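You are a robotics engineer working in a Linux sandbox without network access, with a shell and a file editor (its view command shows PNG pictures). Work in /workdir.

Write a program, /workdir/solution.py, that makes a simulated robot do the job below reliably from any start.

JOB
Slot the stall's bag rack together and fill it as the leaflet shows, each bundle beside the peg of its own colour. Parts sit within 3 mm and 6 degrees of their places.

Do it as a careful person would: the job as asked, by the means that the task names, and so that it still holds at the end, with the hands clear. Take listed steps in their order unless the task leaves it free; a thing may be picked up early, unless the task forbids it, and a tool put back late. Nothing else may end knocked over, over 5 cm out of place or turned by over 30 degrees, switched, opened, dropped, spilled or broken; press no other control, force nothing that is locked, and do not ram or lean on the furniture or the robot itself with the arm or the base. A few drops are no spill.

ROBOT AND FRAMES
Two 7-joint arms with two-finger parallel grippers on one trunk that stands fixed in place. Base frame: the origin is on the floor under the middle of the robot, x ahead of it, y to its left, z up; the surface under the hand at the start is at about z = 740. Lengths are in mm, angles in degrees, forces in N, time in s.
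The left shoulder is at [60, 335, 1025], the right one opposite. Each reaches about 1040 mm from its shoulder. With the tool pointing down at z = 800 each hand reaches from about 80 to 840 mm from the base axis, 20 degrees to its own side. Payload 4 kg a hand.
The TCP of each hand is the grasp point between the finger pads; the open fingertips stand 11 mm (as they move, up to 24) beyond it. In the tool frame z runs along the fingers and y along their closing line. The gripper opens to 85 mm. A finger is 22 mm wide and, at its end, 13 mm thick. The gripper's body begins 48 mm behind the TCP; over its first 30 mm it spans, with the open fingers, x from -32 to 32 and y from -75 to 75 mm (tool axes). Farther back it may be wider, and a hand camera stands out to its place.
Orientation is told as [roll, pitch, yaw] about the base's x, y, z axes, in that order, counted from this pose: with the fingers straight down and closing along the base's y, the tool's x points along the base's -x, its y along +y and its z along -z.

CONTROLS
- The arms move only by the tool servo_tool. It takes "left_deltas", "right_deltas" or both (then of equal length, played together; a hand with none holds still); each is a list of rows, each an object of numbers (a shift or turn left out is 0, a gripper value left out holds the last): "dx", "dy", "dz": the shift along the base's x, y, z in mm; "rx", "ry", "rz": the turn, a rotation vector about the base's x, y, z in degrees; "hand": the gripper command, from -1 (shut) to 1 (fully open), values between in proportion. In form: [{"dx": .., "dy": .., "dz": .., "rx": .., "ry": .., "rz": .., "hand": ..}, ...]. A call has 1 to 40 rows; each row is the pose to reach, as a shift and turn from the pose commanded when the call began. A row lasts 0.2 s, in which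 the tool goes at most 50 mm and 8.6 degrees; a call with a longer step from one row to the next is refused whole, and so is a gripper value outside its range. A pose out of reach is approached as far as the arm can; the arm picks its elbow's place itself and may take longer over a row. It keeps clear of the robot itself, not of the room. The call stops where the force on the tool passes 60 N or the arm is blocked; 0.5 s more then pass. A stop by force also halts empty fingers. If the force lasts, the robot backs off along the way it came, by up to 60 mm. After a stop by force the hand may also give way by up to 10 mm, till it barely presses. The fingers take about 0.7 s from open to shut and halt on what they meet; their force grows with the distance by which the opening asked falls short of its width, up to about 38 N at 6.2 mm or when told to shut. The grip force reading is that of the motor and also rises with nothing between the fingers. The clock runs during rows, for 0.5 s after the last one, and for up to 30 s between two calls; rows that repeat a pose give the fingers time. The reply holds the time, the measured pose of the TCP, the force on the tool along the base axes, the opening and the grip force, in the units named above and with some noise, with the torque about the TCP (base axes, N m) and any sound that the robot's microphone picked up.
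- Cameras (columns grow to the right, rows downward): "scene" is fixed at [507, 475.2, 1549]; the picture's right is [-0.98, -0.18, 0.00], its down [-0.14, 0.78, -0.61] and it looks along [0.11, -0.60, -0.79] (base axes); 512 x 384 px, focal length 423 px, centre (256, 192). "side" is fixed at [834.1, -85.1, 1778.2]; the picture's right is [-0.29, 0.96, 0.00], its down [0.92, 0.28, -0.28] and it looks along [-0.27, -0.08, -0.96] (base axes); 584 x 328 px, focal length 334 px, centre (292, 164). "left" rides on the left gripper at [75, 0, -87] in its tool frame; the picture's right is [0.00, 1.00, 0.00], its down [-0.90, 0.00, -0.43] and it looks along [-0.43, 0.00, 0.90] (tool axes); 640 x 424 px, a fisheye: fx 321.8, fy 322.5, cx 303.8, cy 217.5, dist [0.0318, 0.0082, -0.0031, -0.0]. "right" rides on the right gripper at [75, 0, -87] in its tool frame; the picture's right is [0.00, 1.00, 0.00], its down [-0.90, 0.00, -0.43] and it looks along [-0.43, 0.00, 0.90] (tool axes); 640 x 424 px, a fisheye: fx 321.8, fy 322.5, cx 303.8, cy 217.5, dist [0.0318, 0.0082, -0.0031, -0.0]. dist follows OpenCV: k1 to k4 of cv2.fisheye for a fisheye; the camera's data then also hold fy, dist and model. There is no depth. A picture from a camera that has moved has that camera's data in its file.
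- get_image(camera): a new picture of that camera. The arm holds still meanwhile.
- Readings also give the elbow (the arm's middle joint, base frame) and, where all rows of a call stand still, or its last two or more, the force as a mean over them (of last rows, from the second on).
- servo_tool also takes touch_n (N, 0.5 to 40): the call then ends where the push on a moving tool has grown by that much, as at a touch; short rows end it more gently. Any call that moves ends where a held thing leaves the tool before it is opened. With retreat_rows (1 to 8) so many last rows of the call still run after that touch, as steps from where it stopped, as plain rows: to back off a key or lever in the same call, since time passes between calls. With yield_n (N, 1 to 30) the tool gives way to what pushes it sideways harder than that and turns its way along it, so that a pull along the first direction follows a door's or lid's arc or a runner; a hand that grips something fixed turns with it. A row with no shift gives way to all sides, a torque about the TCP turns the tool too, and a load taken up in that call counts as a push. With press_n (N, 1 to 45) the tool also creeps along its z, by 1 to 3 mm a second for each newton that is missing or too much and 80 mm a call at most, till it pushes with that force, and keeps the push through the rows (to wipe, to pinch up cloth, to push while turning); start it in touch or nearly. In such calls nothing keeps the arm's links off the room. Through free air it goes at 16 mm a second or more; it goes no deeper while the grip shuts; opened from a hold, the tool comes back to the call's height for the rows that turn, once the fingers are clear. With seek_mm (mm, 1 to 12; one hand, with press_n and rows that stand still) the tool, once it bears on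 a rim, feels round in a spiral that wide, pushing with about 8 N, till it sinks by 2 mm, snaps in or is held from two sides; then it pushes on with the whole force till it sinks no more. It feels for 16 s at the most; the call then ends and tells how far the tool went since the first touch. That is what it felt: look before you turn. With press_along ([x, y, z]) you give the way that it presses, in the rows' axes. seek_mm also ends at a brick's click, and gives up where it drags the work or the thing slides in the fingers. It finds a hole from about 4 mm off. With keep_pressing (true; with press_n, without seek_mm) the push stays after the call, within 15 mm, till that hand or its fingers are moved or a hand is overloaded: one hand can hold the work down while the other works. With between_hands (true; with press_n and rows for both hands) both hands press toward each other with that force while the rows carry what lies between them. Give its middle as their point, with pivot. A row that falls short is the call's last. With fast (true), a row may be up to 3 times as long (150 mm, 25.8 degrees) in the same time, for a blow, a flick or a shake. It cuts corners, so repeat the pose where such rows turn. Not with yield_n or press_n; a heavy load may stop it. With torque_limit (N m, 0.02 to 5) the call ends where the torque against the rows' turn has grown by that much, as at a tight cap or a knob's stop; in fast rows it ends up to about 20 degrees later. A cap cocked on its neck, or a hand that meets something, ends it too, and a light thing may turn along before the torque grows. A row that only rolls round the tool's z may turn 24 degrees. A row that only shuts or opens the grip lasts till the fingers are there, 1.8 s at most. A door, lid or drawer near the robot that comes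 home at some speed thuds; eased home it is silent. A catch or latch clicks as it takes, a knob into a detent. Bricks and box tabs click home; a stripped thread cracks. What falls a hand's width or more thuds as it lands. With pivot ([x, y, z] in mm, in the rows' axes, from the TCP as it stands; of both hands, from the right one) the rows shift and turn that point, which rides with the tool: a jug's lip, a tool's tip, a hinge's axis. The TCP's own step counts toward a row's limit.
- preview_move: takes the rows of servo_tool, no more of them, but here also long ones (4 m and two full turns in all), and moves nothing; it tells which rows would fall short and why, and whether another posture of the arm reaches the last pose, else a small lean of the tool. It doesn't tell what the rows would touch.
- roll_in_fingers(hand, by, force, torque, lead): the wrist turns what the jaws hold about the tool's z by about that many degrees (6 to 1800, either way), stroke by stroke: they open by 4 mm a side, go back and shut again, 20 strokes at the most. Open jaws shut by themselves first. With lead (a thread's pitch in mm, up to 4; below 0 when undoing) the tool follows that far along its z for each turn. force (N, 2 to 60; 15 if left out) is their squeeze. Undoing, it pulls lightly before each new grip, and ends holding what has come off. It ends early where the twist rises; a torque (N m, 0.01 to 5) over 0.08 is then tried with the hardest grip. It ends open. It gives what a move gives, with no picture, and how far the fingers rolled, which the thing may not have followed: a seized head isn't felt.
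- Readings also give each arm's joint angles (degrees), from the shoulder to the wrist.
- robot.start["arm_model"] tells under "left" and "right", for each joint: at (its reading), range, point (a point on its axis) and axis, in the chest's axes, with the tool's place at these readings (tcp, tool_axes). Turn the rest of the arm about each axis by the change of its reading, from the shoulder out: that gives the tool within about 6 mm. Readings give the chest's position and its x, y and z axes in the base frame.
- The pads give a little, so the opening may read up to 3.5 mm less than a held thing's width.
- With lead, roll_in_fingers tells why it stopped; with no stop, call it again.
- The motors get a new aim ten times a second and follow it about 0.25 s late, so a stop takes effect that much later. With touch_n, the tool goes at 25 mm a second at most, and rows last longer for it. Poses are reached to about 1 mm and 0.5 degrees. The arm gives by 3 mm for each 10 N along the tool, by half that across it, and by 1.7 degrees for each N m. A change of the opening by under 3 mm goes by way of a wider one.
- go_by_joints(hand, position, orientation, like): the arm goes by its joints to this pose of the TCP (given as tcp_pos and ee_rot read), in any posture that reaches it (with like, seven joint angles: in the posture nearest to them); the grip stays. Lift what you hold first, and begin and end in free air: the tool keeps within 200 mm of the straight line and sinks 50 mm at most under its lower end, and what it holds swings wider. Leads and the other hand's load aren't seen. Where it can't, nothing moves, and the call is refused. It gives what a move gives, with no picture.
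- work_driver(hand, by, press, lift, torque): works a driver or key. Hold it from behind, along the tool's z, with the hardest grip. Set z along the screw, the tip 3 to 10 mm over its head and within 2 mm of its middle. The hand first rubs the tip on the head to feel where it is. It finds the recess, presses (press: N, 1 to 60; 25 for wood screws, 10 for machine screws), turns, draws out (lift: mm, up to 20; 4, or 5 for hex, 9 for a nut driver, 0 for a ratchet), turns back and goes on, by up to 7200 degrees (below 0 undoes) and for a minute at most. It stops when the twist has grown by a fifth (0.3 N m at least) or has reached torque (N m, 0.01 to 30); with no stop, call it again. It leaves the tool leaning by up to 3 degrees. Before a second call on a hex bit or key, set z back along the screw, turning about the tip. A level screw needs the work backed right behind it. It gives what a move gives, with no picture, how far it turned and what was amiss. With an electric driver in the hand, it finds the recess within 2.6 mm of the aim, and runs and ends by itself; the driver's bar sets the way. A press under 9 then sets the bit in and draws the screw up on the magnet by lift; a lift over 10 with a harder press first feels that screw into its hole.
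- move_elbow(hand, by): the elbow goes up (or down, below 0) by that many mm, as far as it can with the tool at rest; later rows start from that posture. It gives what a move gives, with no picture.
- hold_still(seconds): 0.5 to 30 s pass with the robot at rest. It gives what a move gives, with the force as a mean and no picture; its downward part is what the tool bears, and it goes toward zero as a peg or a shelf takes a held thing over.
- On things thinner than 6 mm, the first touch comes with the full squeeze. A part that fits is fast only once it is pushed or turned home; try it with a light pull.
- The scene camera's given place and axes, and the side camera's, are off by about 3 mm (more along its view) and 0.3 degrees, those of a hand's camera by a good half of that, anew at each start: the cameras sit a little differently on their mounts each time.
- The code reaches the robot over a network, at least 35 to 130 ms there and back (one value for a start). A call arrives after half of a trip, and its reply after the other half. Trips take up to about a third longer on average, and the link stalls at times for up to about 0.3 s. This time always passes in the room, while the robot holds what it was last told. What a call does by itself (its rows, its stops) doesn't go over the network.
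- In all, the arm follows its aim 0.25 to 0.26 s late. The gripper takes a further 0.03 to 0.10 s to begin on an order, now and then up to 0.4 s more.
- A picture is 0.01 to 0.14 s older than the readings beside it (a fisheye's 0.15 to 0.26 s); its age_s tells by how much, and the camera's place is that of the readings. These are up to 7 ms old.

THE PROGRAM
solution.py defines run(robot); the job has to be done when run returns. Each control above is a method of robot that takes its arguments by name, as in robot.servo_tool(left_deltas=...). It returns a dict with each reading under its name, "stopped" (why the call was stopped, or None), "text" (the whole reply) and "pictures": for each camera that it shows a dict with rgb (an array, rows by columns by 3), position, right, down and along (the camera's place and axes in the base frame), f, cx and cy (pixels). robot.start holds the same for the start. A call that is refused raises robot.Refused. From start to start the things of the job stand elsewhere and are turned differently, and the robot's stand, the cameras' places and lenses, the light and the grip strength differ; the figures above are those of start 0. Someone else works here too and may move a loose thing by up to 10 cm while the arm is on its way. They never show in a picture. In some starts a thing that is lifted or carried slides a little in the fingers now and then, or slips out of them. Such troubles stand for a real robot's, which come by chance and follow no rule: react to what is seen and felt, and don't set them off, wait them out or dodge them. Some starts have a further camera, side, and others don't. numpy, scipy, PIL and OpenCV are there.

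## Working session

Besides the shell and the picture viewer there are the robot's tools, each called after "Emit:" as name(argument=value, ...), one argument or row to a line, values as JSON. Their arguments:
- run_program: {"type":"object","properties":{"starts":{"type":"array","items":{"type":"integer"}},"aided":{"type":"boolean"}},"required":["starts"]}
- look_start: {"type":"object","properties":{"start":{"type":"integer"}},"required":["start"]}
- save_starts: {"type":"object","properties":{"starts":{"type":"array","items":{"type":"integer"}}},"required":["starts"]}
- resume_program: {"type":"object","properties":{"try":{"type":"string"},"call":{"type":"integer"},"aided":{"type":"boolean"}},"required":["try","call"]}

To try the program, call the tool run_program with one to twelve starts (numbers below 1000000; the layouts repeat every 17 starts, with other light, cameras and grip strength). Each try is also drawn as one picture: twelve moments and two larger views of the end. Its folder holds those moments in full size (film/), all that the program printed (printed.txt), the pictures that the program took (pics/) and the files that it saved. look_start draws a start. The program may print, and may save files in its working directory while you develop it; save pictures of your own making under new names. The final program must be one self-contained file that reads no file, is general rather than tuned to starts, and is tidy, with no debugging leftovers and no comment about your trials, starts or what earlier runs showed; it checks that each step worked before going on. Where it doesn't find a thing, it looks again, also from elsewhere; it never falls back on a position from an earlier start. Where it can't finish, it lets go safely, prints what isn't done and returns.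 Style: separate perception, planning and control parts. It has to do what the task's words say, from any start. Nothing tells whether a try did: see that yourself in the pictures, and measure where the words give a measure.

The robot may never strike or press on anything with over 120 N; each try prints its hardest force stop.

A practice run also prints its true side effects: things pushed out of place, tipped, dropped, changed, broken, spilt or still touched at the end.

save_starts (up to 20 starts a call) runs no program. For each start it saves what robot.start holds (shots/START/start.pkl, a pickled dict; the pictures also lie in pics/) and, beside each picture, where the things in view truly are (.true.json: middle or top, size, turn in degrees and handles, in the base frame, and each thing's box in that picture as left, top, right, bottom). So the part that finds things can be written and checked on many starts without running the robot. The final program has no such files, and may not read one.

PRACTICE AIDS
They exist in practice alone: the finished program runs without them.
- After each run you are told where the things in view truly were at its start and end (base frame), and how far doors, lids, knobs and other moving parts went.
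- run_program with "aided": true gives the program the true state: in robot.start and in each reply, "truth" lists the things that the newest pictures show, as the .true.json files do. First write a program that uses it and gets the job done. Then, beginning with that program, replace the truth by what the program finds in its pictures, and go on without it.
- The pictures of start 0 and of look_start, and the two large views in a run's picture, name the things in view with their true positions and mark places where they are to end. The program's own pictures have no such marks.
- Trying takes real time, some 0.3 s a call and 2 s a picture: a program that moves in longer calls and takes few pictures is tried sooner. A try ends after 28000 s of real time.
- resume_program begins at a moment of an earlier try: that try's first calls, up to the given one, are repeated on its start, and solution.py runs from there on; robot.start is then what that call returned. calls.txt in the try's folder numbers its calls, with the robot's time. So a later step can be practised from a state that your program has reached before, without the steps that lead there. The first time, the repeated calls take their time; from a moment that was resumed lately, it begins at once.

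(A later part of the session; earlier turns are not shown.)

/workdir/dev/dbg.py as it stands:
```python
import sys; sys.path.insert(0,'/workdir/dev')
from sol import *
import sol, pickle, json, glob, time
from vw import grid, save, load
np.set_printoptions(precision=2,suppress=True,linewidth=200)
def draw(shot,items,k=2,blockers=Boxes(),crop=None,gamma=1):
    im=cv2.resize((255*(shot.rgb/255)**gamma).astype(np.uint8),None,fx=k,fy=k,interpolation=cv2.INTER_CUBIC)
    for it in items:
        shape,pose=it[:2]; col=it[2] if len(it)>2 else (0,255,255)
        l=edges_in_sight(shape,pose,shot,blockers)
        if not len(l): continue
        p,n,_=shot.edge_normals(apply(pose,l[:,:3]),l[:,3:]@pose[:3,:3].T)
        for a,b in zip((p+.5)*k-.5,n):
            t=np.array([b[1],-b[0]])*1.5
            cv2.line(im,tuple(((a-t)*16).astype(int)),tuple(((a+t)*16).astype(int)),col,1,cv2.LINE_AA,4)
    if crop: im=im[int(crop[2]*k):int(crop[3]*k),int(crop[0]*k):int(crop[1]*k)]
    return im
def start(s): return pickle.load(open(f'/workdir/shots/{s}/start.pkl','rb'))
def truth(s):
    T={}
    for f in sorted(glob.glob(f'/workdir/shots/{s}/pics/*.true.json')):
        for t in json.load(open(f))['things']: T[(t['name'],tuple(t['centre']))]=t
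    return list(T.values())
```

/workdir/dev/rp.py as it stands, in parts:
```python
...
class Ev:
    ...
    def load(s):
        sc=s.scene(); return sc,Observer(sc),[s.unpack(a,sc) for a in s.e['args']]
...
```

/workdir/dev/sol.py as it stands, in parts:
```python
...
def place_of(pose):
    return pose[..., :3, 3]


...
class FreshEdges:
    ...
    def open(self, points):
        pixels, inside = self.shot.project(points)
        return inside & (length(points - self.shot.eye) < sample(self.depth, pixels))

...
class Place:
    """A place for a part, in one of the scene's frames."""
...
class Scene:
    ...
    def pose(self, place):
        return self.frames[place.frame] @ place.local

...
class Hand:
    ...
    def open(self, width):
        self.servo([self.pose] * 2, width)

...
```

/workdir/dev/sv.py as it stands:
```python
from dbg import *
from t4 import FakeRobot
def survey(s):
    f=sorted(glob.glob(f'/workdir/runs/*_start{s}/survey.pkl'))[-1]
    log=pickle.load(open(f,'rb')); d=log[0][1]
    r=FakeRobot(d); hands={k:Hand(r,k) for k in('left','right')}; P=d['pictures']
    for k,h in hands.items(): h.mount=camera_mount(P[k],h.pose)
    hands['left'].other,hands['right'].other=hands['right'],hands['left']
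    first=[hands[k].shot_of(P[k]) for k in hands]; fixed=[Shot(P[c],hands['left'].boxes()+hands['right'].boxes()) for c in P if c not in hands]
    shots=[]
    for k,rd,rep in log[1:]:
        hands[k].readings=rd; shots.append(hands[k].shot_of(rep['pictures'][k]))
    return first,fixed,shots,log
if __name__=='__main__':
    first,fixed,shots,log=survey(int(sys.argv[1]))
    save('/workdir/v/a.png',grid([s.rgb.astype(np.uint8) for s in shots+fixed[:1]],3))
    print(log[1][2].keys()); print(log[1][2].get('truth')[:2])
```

```bash
cd /workdir; cat src/30_vision.py; cat dev/wrap.py
```

```text
# ======================================================================================================
# Perception: pictures and model fitting
# ======================================================================================================

def sample(image, pixels):
    """Bilinear look-up at any array of (column, row) pairs."""
    flat = pixels.reshape(-1, 2).astype(np.float32)
    padded = np.pad(flat, ((0, -len(flat) % 1024 + 1024), (0, 0))).reshape(-1, 1024, 2)
    values = cv2.remap(image, padded, None, cv2.INTER_LINEAR, borderMode=cv2.BORDER_REPLICATE)
    return values.reshape(-1, *image.shape[2:])[:len(flat)].reshape(pixels.shape[:-1] + image.shape[2:])


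def tones_of(rgb):
    """Log red over green, log blue over green and log brightness, each counted from the table's."""
    logs = np.log(cv2.GaussianBlur(rgb, (0, 0), 0.7) + 8)
    tones = np.dstack([logs[..., 0] - logs[..., 1], logs[..., 2] - logs[..., 1], logs.max(2)])
    few, table = tones[::4, ::4].reshape(-1, 3), np.array([0.08, -0.17, 5.15])
    for reach in (0.16, 0.09):
        near = (length(few[:, :2] - table[:2]) < reach) & (abs(few[:, 2] - table[2]) < 0.45)
        if near.mean() > 0.04:
            table = np.median(few[near], 0)
    tones[..., 2] += 0.2 * ramp(rgb.max(2), 245, 253)                  # clipped pixels are brighter than they read
    return (tones - table).astype(np.float32)


def ramp(values, zero, one):
    return np.clip((values - zero) / (one - zero), 0, 1).astype(np.float32)


def paint_in(tones, colour, faint=False):
    """How likely tones are to show a paint; faint also accepts it mixed with white."""
    hue, least, gloss = PAINTS[colour]
    off_hue = abs(wrap(np.degrees(np.arctan2(tones[..., 1], tones[..., 0])) - hue))
    saturation = length(tones[..., :2])
    vivid = ramp(saturation + gloss * tones[..., 2], least - 0.07, least + 0.07)
    if faint:
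        vivid = ramp(saturation, 0.07, 0.15) * ramp(tones[..., 2], -0.15, 0.05)
    return ramp(off_hue, 32, 22) * vivid * ramp(tones[..., 2], -1.6, -1.3)


class Shot:
    """One picture, with its camera and the parts of the robot that stand in its way."""

    def __init__(self, picture, robot_boxes=Boxes(), pose=None):
        self.rgb = np.asarray(picture['rgb'], np.uint8)
        self.focal = np.array([picture['f'], picture.get('fy', picture['f'])], float)
        self.centre = np.array([picture['cx'], picture['cy']], float)
        self.fisheye = np.array(picture['dist'], float) if picture.get('model') == 'fisheye' else None
        if pose is None:
            axes = np.stack([picture['right'], picture['down'], picture['along']], 1)
            pose = shift(*picture['position']) @ turn(Rotation.from_matrix(axes).as_rotvec(degrees=True))
        self.pose = pose
        apart = robot_boxes.distances(self.eye[None])[0] > 12
        self.robot_boxes = Boxes(robot_boxes.poses[apart], robot_boxes.halves[apart])
        tone = cv2.GaussianBlur(np.log(np.float32(self.rgb) + 40), (0, 0), 0.6)
        tone += 1.5 * (tone - tone.mean(2, keepdims=True))             # wood differs from wood more in hue than in light
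        gx, gy = (cv2.Sobel(tone, cv2.CV_32F, dx, 1 - dx, scale=0.125) for dx in (1, 0))
        self.gradient = [np.int16(np.clip(g, -3, 3) * 1e4) for g in (gx, gy)]
        self.tensor = np.dstack([(gx * gx).sum(2), (gx * gy).sum(2), (gy * gy).sum(2)])
        self.tones = tones_of(np.float32(self.rgb))

    @property
    def eye(self):
        return place_of(self.pose)

    def moved(self, by):
        shot = copy.copy(self)
        shot.pose, shot.robot_boxes = by @ self.pose, self.robot_boxes.at(by)
        return shot

    def project(self, points):
        """Pixels of points in the base frame, and whether they lie within the picture."""
        local = (points - self.eye) @ self.pose[:3, :3]
        across, depth = length(local[..., :2]), local[..., 2]
        if self.fisheye is None:
            scale = 1 / np.maximum(depth, 1e-3)
        else:
            theta = np.arctan2(across, depth)
            k, t = self.fisheye, theta * theta
            scale = theta * (1 + t * (k[0] + t * (k[1] + t * (k[2] + t * k[3])))) / np.maximum(across, 1e-9)
        pixels = self.centre + self.focal * local[..., :2] * scale[..., None]
        size = np.array(self.rgb.shape[1::-1])
        return pixels, ((pixels > 3) & (pixels < size - 4)).all(-1) & (depth > 0.5 * across)

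    def rays(self, pixels):
        """Directions in the base frame of the rays through pixels."""
        flat = (np.asarray(pixels, float) - self.centre) / self.focal
        radius = length(flat)[..., None]
        if self.fisheye is None:
            theta = np.arctan(radius)
        else:
            angles = np.linspace(0, 1.3, 200)
            theta = np.interp(radius, angles * np.polyval([*self.fisheye[::-1], 1], angles ** 2), angles)
        return np.concatenate([unit(flat) * np.sin(theta), np.cos(theta)], -1) @ self.pose[:3, :3].T

    def covered(self, boxes):
        """A mask of the pixels on which the boxes lie."""
        mask = np.zeros(self.rgb.shape[:2], np.uint8)
        corners = boxes.corners().reshape(-1, 8, 3)
        shares = np.linspace(0, 1, 7)[:, None, None, None]
        ends = [corners[:, [a for a in range(8) for bit in (1, 2, 4) if not a & bit]],
                corners[:, [a | bit for a in range(8) for bit in (1, 2, 4) if not a & bit]]]
        for points in np.moveaxis(ends[0] + shares * (ends[1] - ends[0]), 0, 1).reshape(len(corners), 84, 3):
            points = points[angle(points - self.eye, self.pose[:3, 2]) < 76]
            if len(points) > 2:
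                cv2.fillConvexPoly(mask, cv2.convexHull(np.round(self.project(points)[0]).astype(np.int32)), 1)
        return mask > 0

    @cached_property
    def masked(self):
        return self.covered(self.robot_boxes)

    def paint(self, colour):
        return paint_in(self.tones, colour)

    def sees(self, points, blockers=Boxes()):
        return self.project(points)[1] & ~(self.robot_boxes + blockers).hide(self.eye, points)

    def edge_normals(self, points, directions):
        pixels, inside = self.project(points)
        along = unit(self.project(points + 0.2 * directions)[0] - pixels)
        return pixels, np.stack([-along[..., 1], along[..., 0]], -1), inside

    def edge_strength(self, pixels, normals):
        """How clearly the picture shows an edge across the normals, from 0 to 1."""
        xx, xy, yy = np.moveaxis(sample(self.tensor, pixels), -1, 0)
        nx, ny = normals[..., 0], normals[..., 1]
        across = np.maximum(xx * nx * nx + 2 * xy * nx * ny + yy * ny * ny, 0)
        clear = np.maximum(np.sqrt(across) - 1.5 * np.sqrt(np.maximum(xx + yy - across, 0)), 0)
        return clear ** 2 / (clear ** 2 + 0.04 ** 2)

    def nearest_edges(self, pixels, normals, reach):
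        """Offsets along the normals to the likeliest edges within reach (pixels), and their strengths."""
        steps = np.arange(-reach - 0.5, reach + 0.6, 0.5)
        spots = pixels[:, None] + steps[:, None] * normals[:, None]
        slope = 1e-4 * length(sum(sample(self.gradient[k], spots) * normals[:, k, None, None] for k in (0, 1)))
        before, here, after = slope[:, :-2], slope[:, 1:-1], slope[:, 2:]
        strength = self.edge_strength(spots[:, 1:-1], normals[:, None]) * ((here >= before) & (here > after))
        rows = np.arange(len(pixels))
        best = np.argmax(strength * here ** 0.3 * np.exp(-(steps[1:-1] / reach) ** 2), 1)
        a, b, c = before[rows, best], here[rows, best], after[rows, best]
        return steps[1 + best] + 0.25 * (a - c) / np.minimum(a - 2 * b + c, -1e-9), strength[rows, best]


@dataclass
class Match:
    """A fitted pose; support is the share of the edges in sight that the pictures confirm."""
    pose: np.ndarray
    support: float
    count: int

    def holds(self, support=0.45, count=12):
        return self.support >= support and self.count >= count


def edges_in_sight(shape, pose, shot, blockers):
    """The edge samples that a shot can show, thinned out where they are foreshortened."""
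    eye = apply(inv(pose), shot.eye)
    lines = shape.edges(eye)
    breadth = np.minimum(1.4 * length(np.cross(unit(lines[:, :3] - eye), lines[:, 3:])), 1)
    lines = lines[(np.diff(np.floor(np.cumsum(np.r_[0.5, breadth]))) > 0) & (breadth > 0.35)]
    return lines[shot.sees(apply(pose, lines[:, :3]), blockers)]


def edge_scores(shape, poses, shots, blockers=Boxes(), most=120):
    """Mean edge strength for each of many poses that lie close to the first of them."""
    total, count = np.zeros(len(poses)), np.full(len(poses), 4.0)
    for shot in shots:
        lines = edges_in_sight(shape, poses[0], shot, blockers)
        lines = lines[::len(lines) // most + 1]
        directions = lines[:, 3:] @ poses[:, :3, :3].transpose(0, 2, 1)
        pixels, normals, inside = shot.edge_normals(apply(poses, lines[:, :3]), directions)
        total += (shot.edge_strength(pixels, normals) * inside).sum(1)
        count += inside.sum(1)
    return total / count


def sweep(shape, pose, shots, spans, steps, blockers=Boxes(), pivot=(0, 0, 0)):
    """The best pose on a grid of shifts and of turns about a pivot (six spans and steps, in the thing's own axes)."""
    axes = [np.arange(-(span // step), span // step + 1) * step for span, step in zip(spans, steps)]
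    grid = np.array(sorted(itertools.product(*axes), key=lambda six: sum(map(abs, six))), float)
    moves = np.tile(np.eye(4), (len(grid), 1, 1))
    moves[:, :3, 3], moves[:, :3, :3] = grid[:, :3], Rotation.from_rotvec(grid[:, 3:], degrees=True).as_matrix()
    moves = shift(*pivot) @ moves @ inv(shift(*pivot))
    scores = edge_scores(shape, pose @ moves, shots, blockers)
    return pose @ moves[np.argmax(scores - 0.012 * length(grid / np.maximum(spans, 1e-9)))]


def fit(shape, pose, shots, slack, blockers=Boxes(), reaches=(4, 3, 2, 1.5), prior=None):
    """Pull a model's edges onto the pictures' edges; slack is how far each of its six freedoms may stray."""
    prior = pose if prior is None else prior
    stiffness = 1 / np.maximum(slack, 1e-4) ** 2
    support, count = 0.0, 0
    for reach in reaches:
        rows, offsets, strengths = [], [], []
        for shot in shots:
            lines = edges_in_sight(shape, pose, shot, blockers)
            if len(lines):
                pixels, normals, _ = shot.edge_normals(apply(pose, lines[:, :3]), lines[:, 3:] @ pose[:3, :3].T)
                nudged = np.array([pose @ twist(six) for six in 0.01 * np.eye(6)])
                rows.append(np.sum((shot.project(apply(nudged, lines[:, :3]))[0] - pixels) * normals, 2).T / 0.01)
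                offset, strength = shot.nearest_edges(pixels, normals, reach)
                offsets.append(offset)
                strengths.append(strength)
        if not rows:
            break
        rows, offsets, strengths = np.vstack(rows), np.concatenate(offsets), np.concatenate(strengths)
        strayed, step = untwist(inv(prior) @ pose), np.zeros(6)
        for _ in range(6):
            weights = strengths / (1 + ((offsets - rows @ step) / (0.4 * reach)) ** 2) ** 2
            step = np.linalg.solve(rows.T @ (rows * weights[:, None]) + np.diag(stiffness),
                                   rows.T @ (weights * offsets) - stiffness * strayed)
        pose = pose @ twist(step)
        count = len(offsets)
        support = float(np.mean((strengths > 0.2) & (abs(offsets - rows @ step) < 1.3)))
    return Match(pose, support, count)



import pickle, traceback, time
np.set_printoptions(precision=2, suppress=True, linewidth=200)
_run = run
EVENTS = []
def _pack(v, scene):
    if isinstance(v, Shot): return ('shot', v._i, v.pose, v.robot_boxes.poses, v.robot_boxes.halves)
    if isinstance(v, Part): return ('part', scene.parts.index(v))
    if isinstance(v, Boxes): return ('boxes', v.poses, v.halves)
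    if isinstance(v, Place): return ('place', dict(v.__dict__))
    if isinstance(v, Match): return ('match', dict(v.__dict__))
    if isinstance(v, Shape): return ('shape', v.name)
    if isinstance(v, list): return ('list', [_pack(x, scene) for x in v])
    return ('raw', copy.deepcopy(v))
def _snap(scene):
    return dict(frames=dict(scene.frames), parts=[(_pack(p.place, scene), _pack(p.seat, scene), p.held) for p in scene.parts])
def _spy(index):
    init = Shot.__init__
    def shot_init(self, picture, *a, **k):
        init(self, picture, *a, **k); self._i = picture.get('_i')
    Shot.__init__ = shot_init
    depth = [0]
    for name, f in list(vars(Observer).items()):
        if callable(f) and not name.startswith('_'):
            def g(self, *a, _f=f, _n=name, **k):
                e = None
                if depth[0] == 0:
                    e = dict(i=index(), name=_n, args=[_pack(x, self.scene) for x in a], kw={n: _pack(x, self.scene) for n, x in k.items()}, scene=_snap(self.scene))
                    EVENTS.append(e)
                depth[0] += 1
                try: r = _f(self, *a, **k)
                finally: depth[0] -= 1
                if e: e['after'] = _snap(self.scene)
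                return r
            setattr(Observer, name, g)
class Recorder:
    def __init__(s, robot):
        s._r = robot; s.start = robot.start; s.Refused = robot.Refused; s.log = []; s.log.append(('start', {}, s._slim(robot.start)))
    def _slim(s, rep):
        for k, p in (rep.get('pictures') or {}).items(): p['_i'] = (len(s.log), k)
        rep = dict(rep)
        if rep.get('pictures'):
            rep['pictures'] = {k: dict(p, rgb=cv2.imencode('.png', np.asarray(p['rgb'], np.uint8), [cv2.IMWRITE_PNG_COMPRESSION, 1])[1]) for k, p in rep['pictures'].items()}
        return rep
    def __getattr__(s, name):
        def call(**kw):
            rep = getattr(s._r, name)(**kw)
            s.log.append((name, kw, s._slim(rep)))
            return rep
        return call
def run(robot):
    import builtins
    rec = Recorder(robot); out = open('dbg.txt', 'w')
    _spy(lambda: len(rec.log) - 1)
    def pr(*a, **k):
        builtins.print('[%d]' % (len(rec.log) - 1), *a, file=out, flush=True)
        if not str(a[0]).startswith(('  ', 'MOVE', 'missing')): builtins.print(*a)
    globals()['print'] = pr
    t0 = time.time()
    try:
        _run(rec)
    except Exception:
        pr('CRASH', traceback.format_exc()[-900:])
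    finally:
        pr('real', round(time.time() - t0), 'cpu', round(time.process_time()), 'calls', len(rec.log))
        pickle.dump(rec.log, open('log.pkl', 'wb'))
        pickle.dump(EVENTS, open('events.pkl', 'wb'))
```

```bash
cd /workdir/dev; export OMP_NUM_THREADS=1; cat rp.py; cat f4.py; mkdir -p keep; cp fall*.pkl keep/; cp /tmp/fall_*.pkl keep/ 2>/dev/null; (python3 q2.py "range(16)" x > /tmp/q2x.txt 2>&1 &) ; python3 - <<'E'
import pickle, numpy as np, sol
from sol import *
np.set_printoptions(precision=2,suppress=True,linewidth=200)
for n in range(17):
    try: d=pickle.load(open(f'keep/fall{n}.pkl','rb'))
    except: continue
    sc=Scene(); sc.frames=d['frames']
    for p,(pl,seat) in zip(sc.parts,d['parts']):
        p.place=pl and Place(**pl); p.seat=p.place if seat else None
    print(n,'seated',sum(bool(p.seat) for p in sc.parts),[ (str(p),place_of(sc.pose(p.place)).round(),'z of axes',sc.pose(p.place)[2,:3],round(p.place.depth)) for p in sc.parts if p.place and p.place.awry],'missing',[str(p) for p in sc.parts if not p.place])
E
```

```text
from dbg import *
def loadlog(run):
    f=sorted(glob.glob(f'/workdir/runs/{run}*/log.pkl'))[-1] if not run.startswith('/') else run
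    log=pickle.load(open(f,'rb'))
    for _,_,rep in log:
        for p in (rep.get('pictures') or {}).values(): p['rgb']=cv2.imdecode(p['rgb'],1)
    return log
class End(Exception): pass
class Replay:
    class Refused(Exception): pass
    def __init__(s,log,stop=None,strict=True): s.log=log; s.start=log[0][2]; s.i=0; s.stop=stop or len(log)-1; s.strict=strict
    def __getattr__(s,name):
        def call(**kw):
            if s.i>=s.stop: raise End
            s.i+=1; n,k,rep=s.log[s.i]
            if n!=name or set(k)!=set(kw) or (name=='get_image' and k!=kw): raise End(f'diverged at {s.i}: {n} {list(k)} vs {name} {list(kw)}')
            return rep
        return call
def replay(run,stop=None,quiet=True):
    """job state just before call stop+1"""
    import builtins
    r=Replay(loadlog(run),stop); job=Job(r)
    sol.print=(lambda *a,**k:None) if quiet else (lambda *a,**k:builtins.print('[%d]'%r.i,*a))
    try: job.do()
    except End as e:
        if e.args: print(e)
    except Setback as e: print('Setback',e)
    sol.print=builtins.print
    return job,r
def calls(run,stop=None):
    """replay and collect every match_part call: (index, part, pose, shots, slack, blockers, span, match, kind, truth)"""
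    import builtins,inspect
    r=Replay(loadlog(run),stop); job=Job(r); out=[]; orig=Observer.match_part
    def mp(self,part,pose,shots,slack,blockers,span=0.0):
        m=orig(self,part,pose,shots,slack,blockers,span)
        tr=[t for k in (r.i-1,r.i) for t in (r.log[k][2].get('truth') or [])] if r.log[r.i-1][0]=='get_image' else r.log[r.i][2].get('truth')
        out.append(dict(i=r.i,part=copy.copy(part),pose=pose,shots=shots,slack=slack,blockers=blockers,span=span,match=m,kind=inspect.stack()[1].function,truth=tr,look=self.scene.lookalikes(part) if part.shape is PEG else None,hands={h.side:h.pose for h in (job.left,job.right)},rack=self.scene.frames['rack']))
        return m
    Observer.match_part=mp; sol.print=lambda *a,**k:None
    try: job.do()
    except (End,Setback) as e: print('end',r.i,e)
    Observer.match_part=orig; sol.print=builtins.print
    for c in out:
        c['shape']=c['part'].shape.name; c['colour']=c['part'].colour; del c['part']
    return out
SHAPES={s.name:s for s in (SIDE,WALL,SIGN,POST,BUNDLE,PEG)}
def show(c,poses=None,half=110,k=2,gamma=.8):
    ims=[]; shp=SHAPES[c['shape']]
    poses=poses or [c['match'].pose if c['match'] else c['pose']]
    for sh in c['shots']:
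        u,v=sh.project(place_of(poses[0]))[0]; H,W=sh.rgb.shape[:2]; u=np.clip(u,half,W-half); v=np.clip(v,half,H-half)
        im=draw(sh,[(shp,p,col) for p,col in zip(poses,((0,255,255),(255,0,255)))],k=k,blockers=c['blockers'],crop=(u-half,u+half,v-half,v+half),gamma=gamma)
        im=cv2.resize(im,(int(2*half*k),)*2); cv2.putText(im,f"{c['i']} {c['kind']}",(5,18),0,.6,(255,255,0),2); ims.append(im)
    return ims
NAMES={'side':'slotted side','wall':'cross wall','sign':'stall sign','post':'sign post','peg':'marker peg','bundle':'bag bundle'}
def dataset(*runs):
    for run in runs:
        for c in pickle.load(open(f'/tmp/set_{run}.pkl','rb')):
            c['run']=run; c['get']=lambda c=c:[Shot(s['pic'],s['boxes'],s['pose']) for s in c['shots']]
            ts=[t for t in c['truth'] or [] if NAMES[c['shape']] in t['name'] and (c['shape'] not in('peg','bundle') or c['colour'] in t['name'])]
            c['t']=min(ts,key=lambda t:length(t['centre']-place_of(c['pose'])),default=None)
            yield c
def terr(c,pose):
    t=c['t']
    if t is None or pose is None: return None
    ctr=apply(pose,[0,0,-7]) if c['shape']=='peg' else place_of(pose)
    return np.r_[(ctr-t['centre'])@pose[:3,:3],angle(pose[:3,2],Z)-t['tilt']]
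def fmt(v): return '-' if v is None else '['+' '.join('%.1f'%x for x in v)+']'
def pose_of(rep,s):
    roll,pitch,yaw=rep[f'{s}_ee_rot']; return shift(*rep[f'{s}_tcp_pos'])@turn(Z,yaw)@turn(Y,pitch)@turn(X,roll)@DOWN
def rawlog(run): return pickle.load(open(sorted(glob.glob(f'/workdir/runs/{run}*/log.pkl'))[-1],'rb'))
def pic(log,i):
    p=dict(list(log[i][2]['pictures'].values())[0]); p['rgb']=cv2.imdecode(p['rgb'],1); return p
def tr(log,i,name=''): return [t for t in log[i][2].get('truth') or [] if name in t['name']]
class Ev:
    def __init__(s,log,e,run): s.log,s.e,s.i,s.name,s.run=log,e,e['i'],e['name'],run
    def unpack(s,v,scene):
        k=v[0]
        if k=='shot':
            p=dict(s.log[v[1][0]][2]['pictures'][v[1][1]]); p['rgb']=cv2.imdecode(p['rgb'],1)
            sh=Shot(p,Boxes(v[3],v[4]),v[2]); sh._i=v[1]; return sh
        if k=='part': return scene.parts[v[1]]
        if k=='boxes': return Boxes(v[1],v[2])
        if k=='place': return Place(**v[1])
        if k=='match': return Match(**v[1])
        if k=='shape': return SHAPES[v[1]]
        if k=='list': return [s.unpack(x,scene) for x in v[1]]
        return v[1]
    def scene(s,which='scene'):
        sc=Scene(); d=s.e[which]; sc.frames=dict(d['frames'])
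        for p,(a,b,h) in zip(sc.parts,d['parts']): p.place=s.unpack(a,sc); p.seat=p.place if b[0]=='place' else None; p.held=h
        return sc
    def load(s):
        sc=s.scene(); return sc,Observer(sc),[s.unpack(a,sc) for a in s.e['args']]
    def part(s):
        return next((Scene().parts[a[1]] for a in s.e['args'] if a[0]=='part'),None)
    def truth(s,part,near):
        ts=[t for k in (s.i-1,s.i) for t in tr(s.log,k,NAMES[part.shape.name]) if part.shape not in (PEG,BUNDLE) or part.colour in t['name']]
        t=min(ts,key=lambda t:length(t['centre']-near),default=None)
        return t if t and length(t['centre']-near)<40 else None
def events(runs,*names):
    for run in runs.split():
        log=rawlog(run)
        for e in pickle.load(open(sorted(glob.glob(f'/workdir/runs/{run}*'))[-1]+'/events.pkl','rb')):
            if not names or e['name'] in names: yield Ev(log,e,run)
R10='010_start5 010_start0 010_start13 010_start2 010_start3 010_start12'
from f3 import *
if __name__=='__main__':
  for s in map(int,sys.argv[1:]):
    sc,arms=scene_of(s); pl=Planner(sc,arms); t0=time.time(); out=[]; n=0
    nm=lambda m:(m.part.colour[0]+m.part.shape.name[0] if m.part.shape in (PEG,BUNDLE) else m.part.shape.name)+':'+desc(sc,m)
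    while sc.due() and n<40:
        m=pl.next_move(); n+=1
        if m is None:
            p=sc.due()[0]; out.append('NONE '+str(p)); p.place=p.seat=sc.open_seats(p)[0]; continue
        final=any(distance(sc.pose(seat), sc.pose(m.target)) < 1 for seat in seats_for(m.part))
        if not final or m.cost>(24 if m.part.shape is BUNDLE else 12): out.append(nm(m)+(str(place_of(m.target.local)[:2].round()) if m.target.frame=='table' else ''))
        m.part.place=Place(m.target.frame,m.put.local,m.target.depth)
        if final: m.part.seat=m.part.place
    print('==',s,'n',n,'t',round(time.time()-t0),' | '.join(out))
0 seated 0 [] missing []
1 seated 0 [('side', array([479., -83., 764.]), 'z of axes', array([-0.  ,  1.  , -0.01]), 0)] missing []
2 seated 0 [('wall', array([527.,  88., 794.]), 'z of axes', array([0., 0., 1.]), 0)] missing ['side', 'side']
3 seated 2 [('wall', array([547., 311., 785.]), 'z of axes', array([-0. ,  0.6,  0.8]), 52)] missing []
4 seated 4 [('wall', array([573., -80., 802.]), 'z of axes', array([ 0.36,  0.93, -0.  ]), 54)] missing []
5 seated 4 [('wall', array([520., 143., 783.]), 'z of axes', array([-0.  ,  0.68,  0.74]), 52), ('wall', array([573., -80., 802.]), 'z of axes', array([-0.36, -0.93,  0.  ]), 54)] missing []
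6 seated 6 [('wall', array([426.,  31., 822.]), 'z of axes', array([ 0., -0.,  1.]), 27)] missing []
7 seated 10 [('post', array([ 663., -169.,  816.]), 'z of axes', array([0.  , 0.17, 0.99]), 14)] missing ['wall']
8 seated 10 [('post', array([ 569., -113.,  796.]), 'z of axes', array([0.84, 0.4 , 0.38]), 66), ('post', array([ 663., -170.,  816.]), 'z of axes', array([ 0.  , -0.17,  0.99]), 14)] missing ['wall']
9 seated 10 [('sign', array([663., 167., 765.]), 'z of axes', array([-0.  ,  1.  , -0.02]), 55)] missing ['wall', 'post', 'post']
10 seated 13 [] missing ['sign']
11 seated 14 [('green bundle', array([ 549., -110.,  797.]), 'z of axes', array([-0.1 , -0.66,  0.74]), 70)] missing ['sign']
12 seated 14 [('purple bundle', array([411., -36., 843.]), 'z of axes', array([0., 1., 0.]), 39)] missing ['sign', 'green bundle']
13 seated 14 [('orange bundle', array([ 402., -342.,  756.]), 'z of axes', array([-0.01,  1.  , -0.02]), 0)] missing ['sign', 'green bundle', 'purple bundle']
15 seated 0 [('orange bundle', array([ 601., -291.,  771.]), 'z of axes', array([-0.17,  0.98,  0.01]), 0)] missing ['purple peg']
16 seated 13 [('red bundle', array([649.,  27., 838.]), 'z of axes', array([ 0.34, -0.  ,  0.94]), 64)] missing ['purple peg', 'orange bundle']
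```

```bash
sleep 120; cat /tmp/q2x.txt; cd /workdir/dev; cat f3.py; cat dbg.py
```

```text
0 missing ['side']
0 side ('[0.3 -0.9 -0.0]', 0, 0.83, 563) t 17 7
1 missing ['side', 'side']
1 side ('[-0.0 -0.2 -1.2]', 90, 0.82, 506) t 16 7
1 side ('[-0.7 0.4 -0.2]', 0, 0.83, 580) t 16 13
2 missing ['side', 'side', 'wall']
2 wall ('[0.6 -0.5 -0.3]', 0, 0.88, 456) t 13 7
3 missing ['wall']
3 wall ('[-1.6 0.5 2.0]', 37, 0.68, 444) t 13 8
4 missing ['wall']
4 wall ('[0.8 -0.3 -0.1]', 90, 0.87, 299) t 11 8
5 missing ['wall', 'wall']
5 wall ('[1.0 0.4 -0.1]', 90, 0.88, 305) t 10 8
5 wall ('[44.2 32.2 -58.5]', 89, 0.96, 50) t 10 15
6 missing ['wall']
6 wall None t 8 9
7 missing ['wall', 'post']
7 post ('[-0.3 0.9 0.3]', 10, 0.81, 316) t 6 6
8 missing ['wall', 'post', 'post']
8 post ('[0.5 0.0 0.5]', 112, 0.82, 529) t 5 6
8 post ('[-0.3 0.0 -0.0]', 10, 0.8, 328) t 5 13
9 missing ['wall', 'post', 'post', 'sign']
9 sign ('[-0.2 -0.4 1.1]', 91, 0.91, 552) t 4 7
from sv import *
SH={'side':SIDE,'wall':WALL,'sign':SIGN}
def scene_of(s):
    L=pickle.load(open(f'lay{s}.pkl','rb')); sc=Scene()
    sc.frames.update(rack=L['rack'],bar=L['bar'],leaflet=L['leaf'])
    P=np.array([place_of(p) for n,p in L['PL']]); sc.frames['stand']=level((P[:,0].max()+P[:,0].min())/2,np.median(P[:,1]),740,90)
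    sc.slots=[apply(inv(sc.frames['stand']),p)[1] for p in P]
    for n,shp in SH.items():
        for part,p in zip(sc.all(shp),[p for k,p in L['PL'] if k==n]): part.place=sc.place_at(shp,p)
    for part,p in zip(sc.all(POST),L['posts']): part.place=sc.place_at(POST,p)
    for part in sc.all(PEG): part.place=sc.place_at(PEG,L['pegs'][part.colour])
    for part in sc.all(BUNDLE): part.place=sc.place_at(BUNDLE,L['B'][part.colour])
    if 'table' not in L:
        first,fixed,shots,log=survey(s); L['table']=table_map(first+fixed+shots,sc.boxes()); pickle.dump(L,open(f'lay{s}.pkl','wb'))
    sc.table=L['table']
    am=eval(open('arm_model0.txt').read())
    return sc,[Arm(k,am[k],np.array([0,0,1025.])) for k in('left','right')]
def desc(sc,m):
    g=m.grasp; pk=sc.frames[m.part.place.frame]@m.pick.local if m.part.place else None
    return '%s>%s c%.0f x%.0f t%.0f o%.0f d%.0f'%(m.arm.side[0],m.target.frame,m.cost,apply(g,[0,0,12])[0],np.degrees(np.arctan2(-g[0,2]-g[1,2],-g[2,2])),m.pick.opening,m.put.drop)
if __name__=='__main__':
  ims=[]
  for s in map(int,sys.argv[1:]):
    sc,arms=scene_of(s); pl=Planner(sc,arms); t0=time.time(); print('==',s)
    for peg in sc.all(PEG):
        if sc.pose(peg.place)[2,2]<.9 or peg.place.frame!='bar':
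            ch=pl.to_seat(peg); print('  early',peg,round(angle(sc.pose(peg.place)[:3,2],Z)),ch and [desc(sc,m) for m in ch])
            if ch and len(ch)>1: peg.place=ch[-2].target
    for shp in (SIDE,WALL,PEG,POST,SIGN,BUNDLE):
        todo=sc.all(shp); out=[]
        while todo:
            part=todo.pop(0); ch=pl.to_seat(part)
            out.append((part.colour[0]+':' if shp in (PEG,BUNDLE) else '')+(' '.join(desc(sc,m) for m in ch) if ch else 'NONE'))
            part.place=part.seat=ch[-1].target if ch else sc.open_seats(part)[0]
        print('  ',shp.name,' | '.join(out))
    print('   t',round(time.time()-t0))
import sys; sys.path.insert(0,'/workdir/dev')
from sol import *
import sol, pickle, json, glob, time
from vw import grid, save, load
np.set_printoptions(precision=2,suppress=True,linewidth=200)
def draw(shot,items,k=2,blockers=Boxes(),crop=None,gamma=1):
    im=cv2.resize((255*(shot.rgb/255)**gamma).astype(np.uint8),None,fx=k,fy=k,interpolation=cv2.INTER_CUBIC)
    for it in items:
        shape,pose=it[:2]; col=it[2] if len(it)>2 else (0,255,255)
        l=edges_in_sight(shape,pose,shot,blockers)
        if not len(l): continue
        p,n,_=shot.edge_normals(apply(pose,l[:,:3]),l[:,3:]@pose[:3,:3].T)
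        for a,b in zip((p+.5)*k-.5,n):
            t=np.array([b[1],-b[0]])*1.5
            cv2.line(im,tuple(((a-t)*16).astype(int)),tuple(((a+t)*16).astype(int)),col,1,cv2.LINE_AA,4)
    if crop: im=im[int(crop[2]*k):int(crop[3]*k),int(crop[0]*k):int(crop[1]*k)]
    return im
def start(s): return pickle.load(open(f'/workdir/shots/{s}/start.pkl','rb'))
def truth(s):
    T={}
    for f in sorted(glob.glob(f'/workdir/shots/{s}/pics/*.true.json')):
        for t in json.load(open(f))['things']: T[(t['name'],tuple(t['centre']))]=t
    return list(T.values())
```

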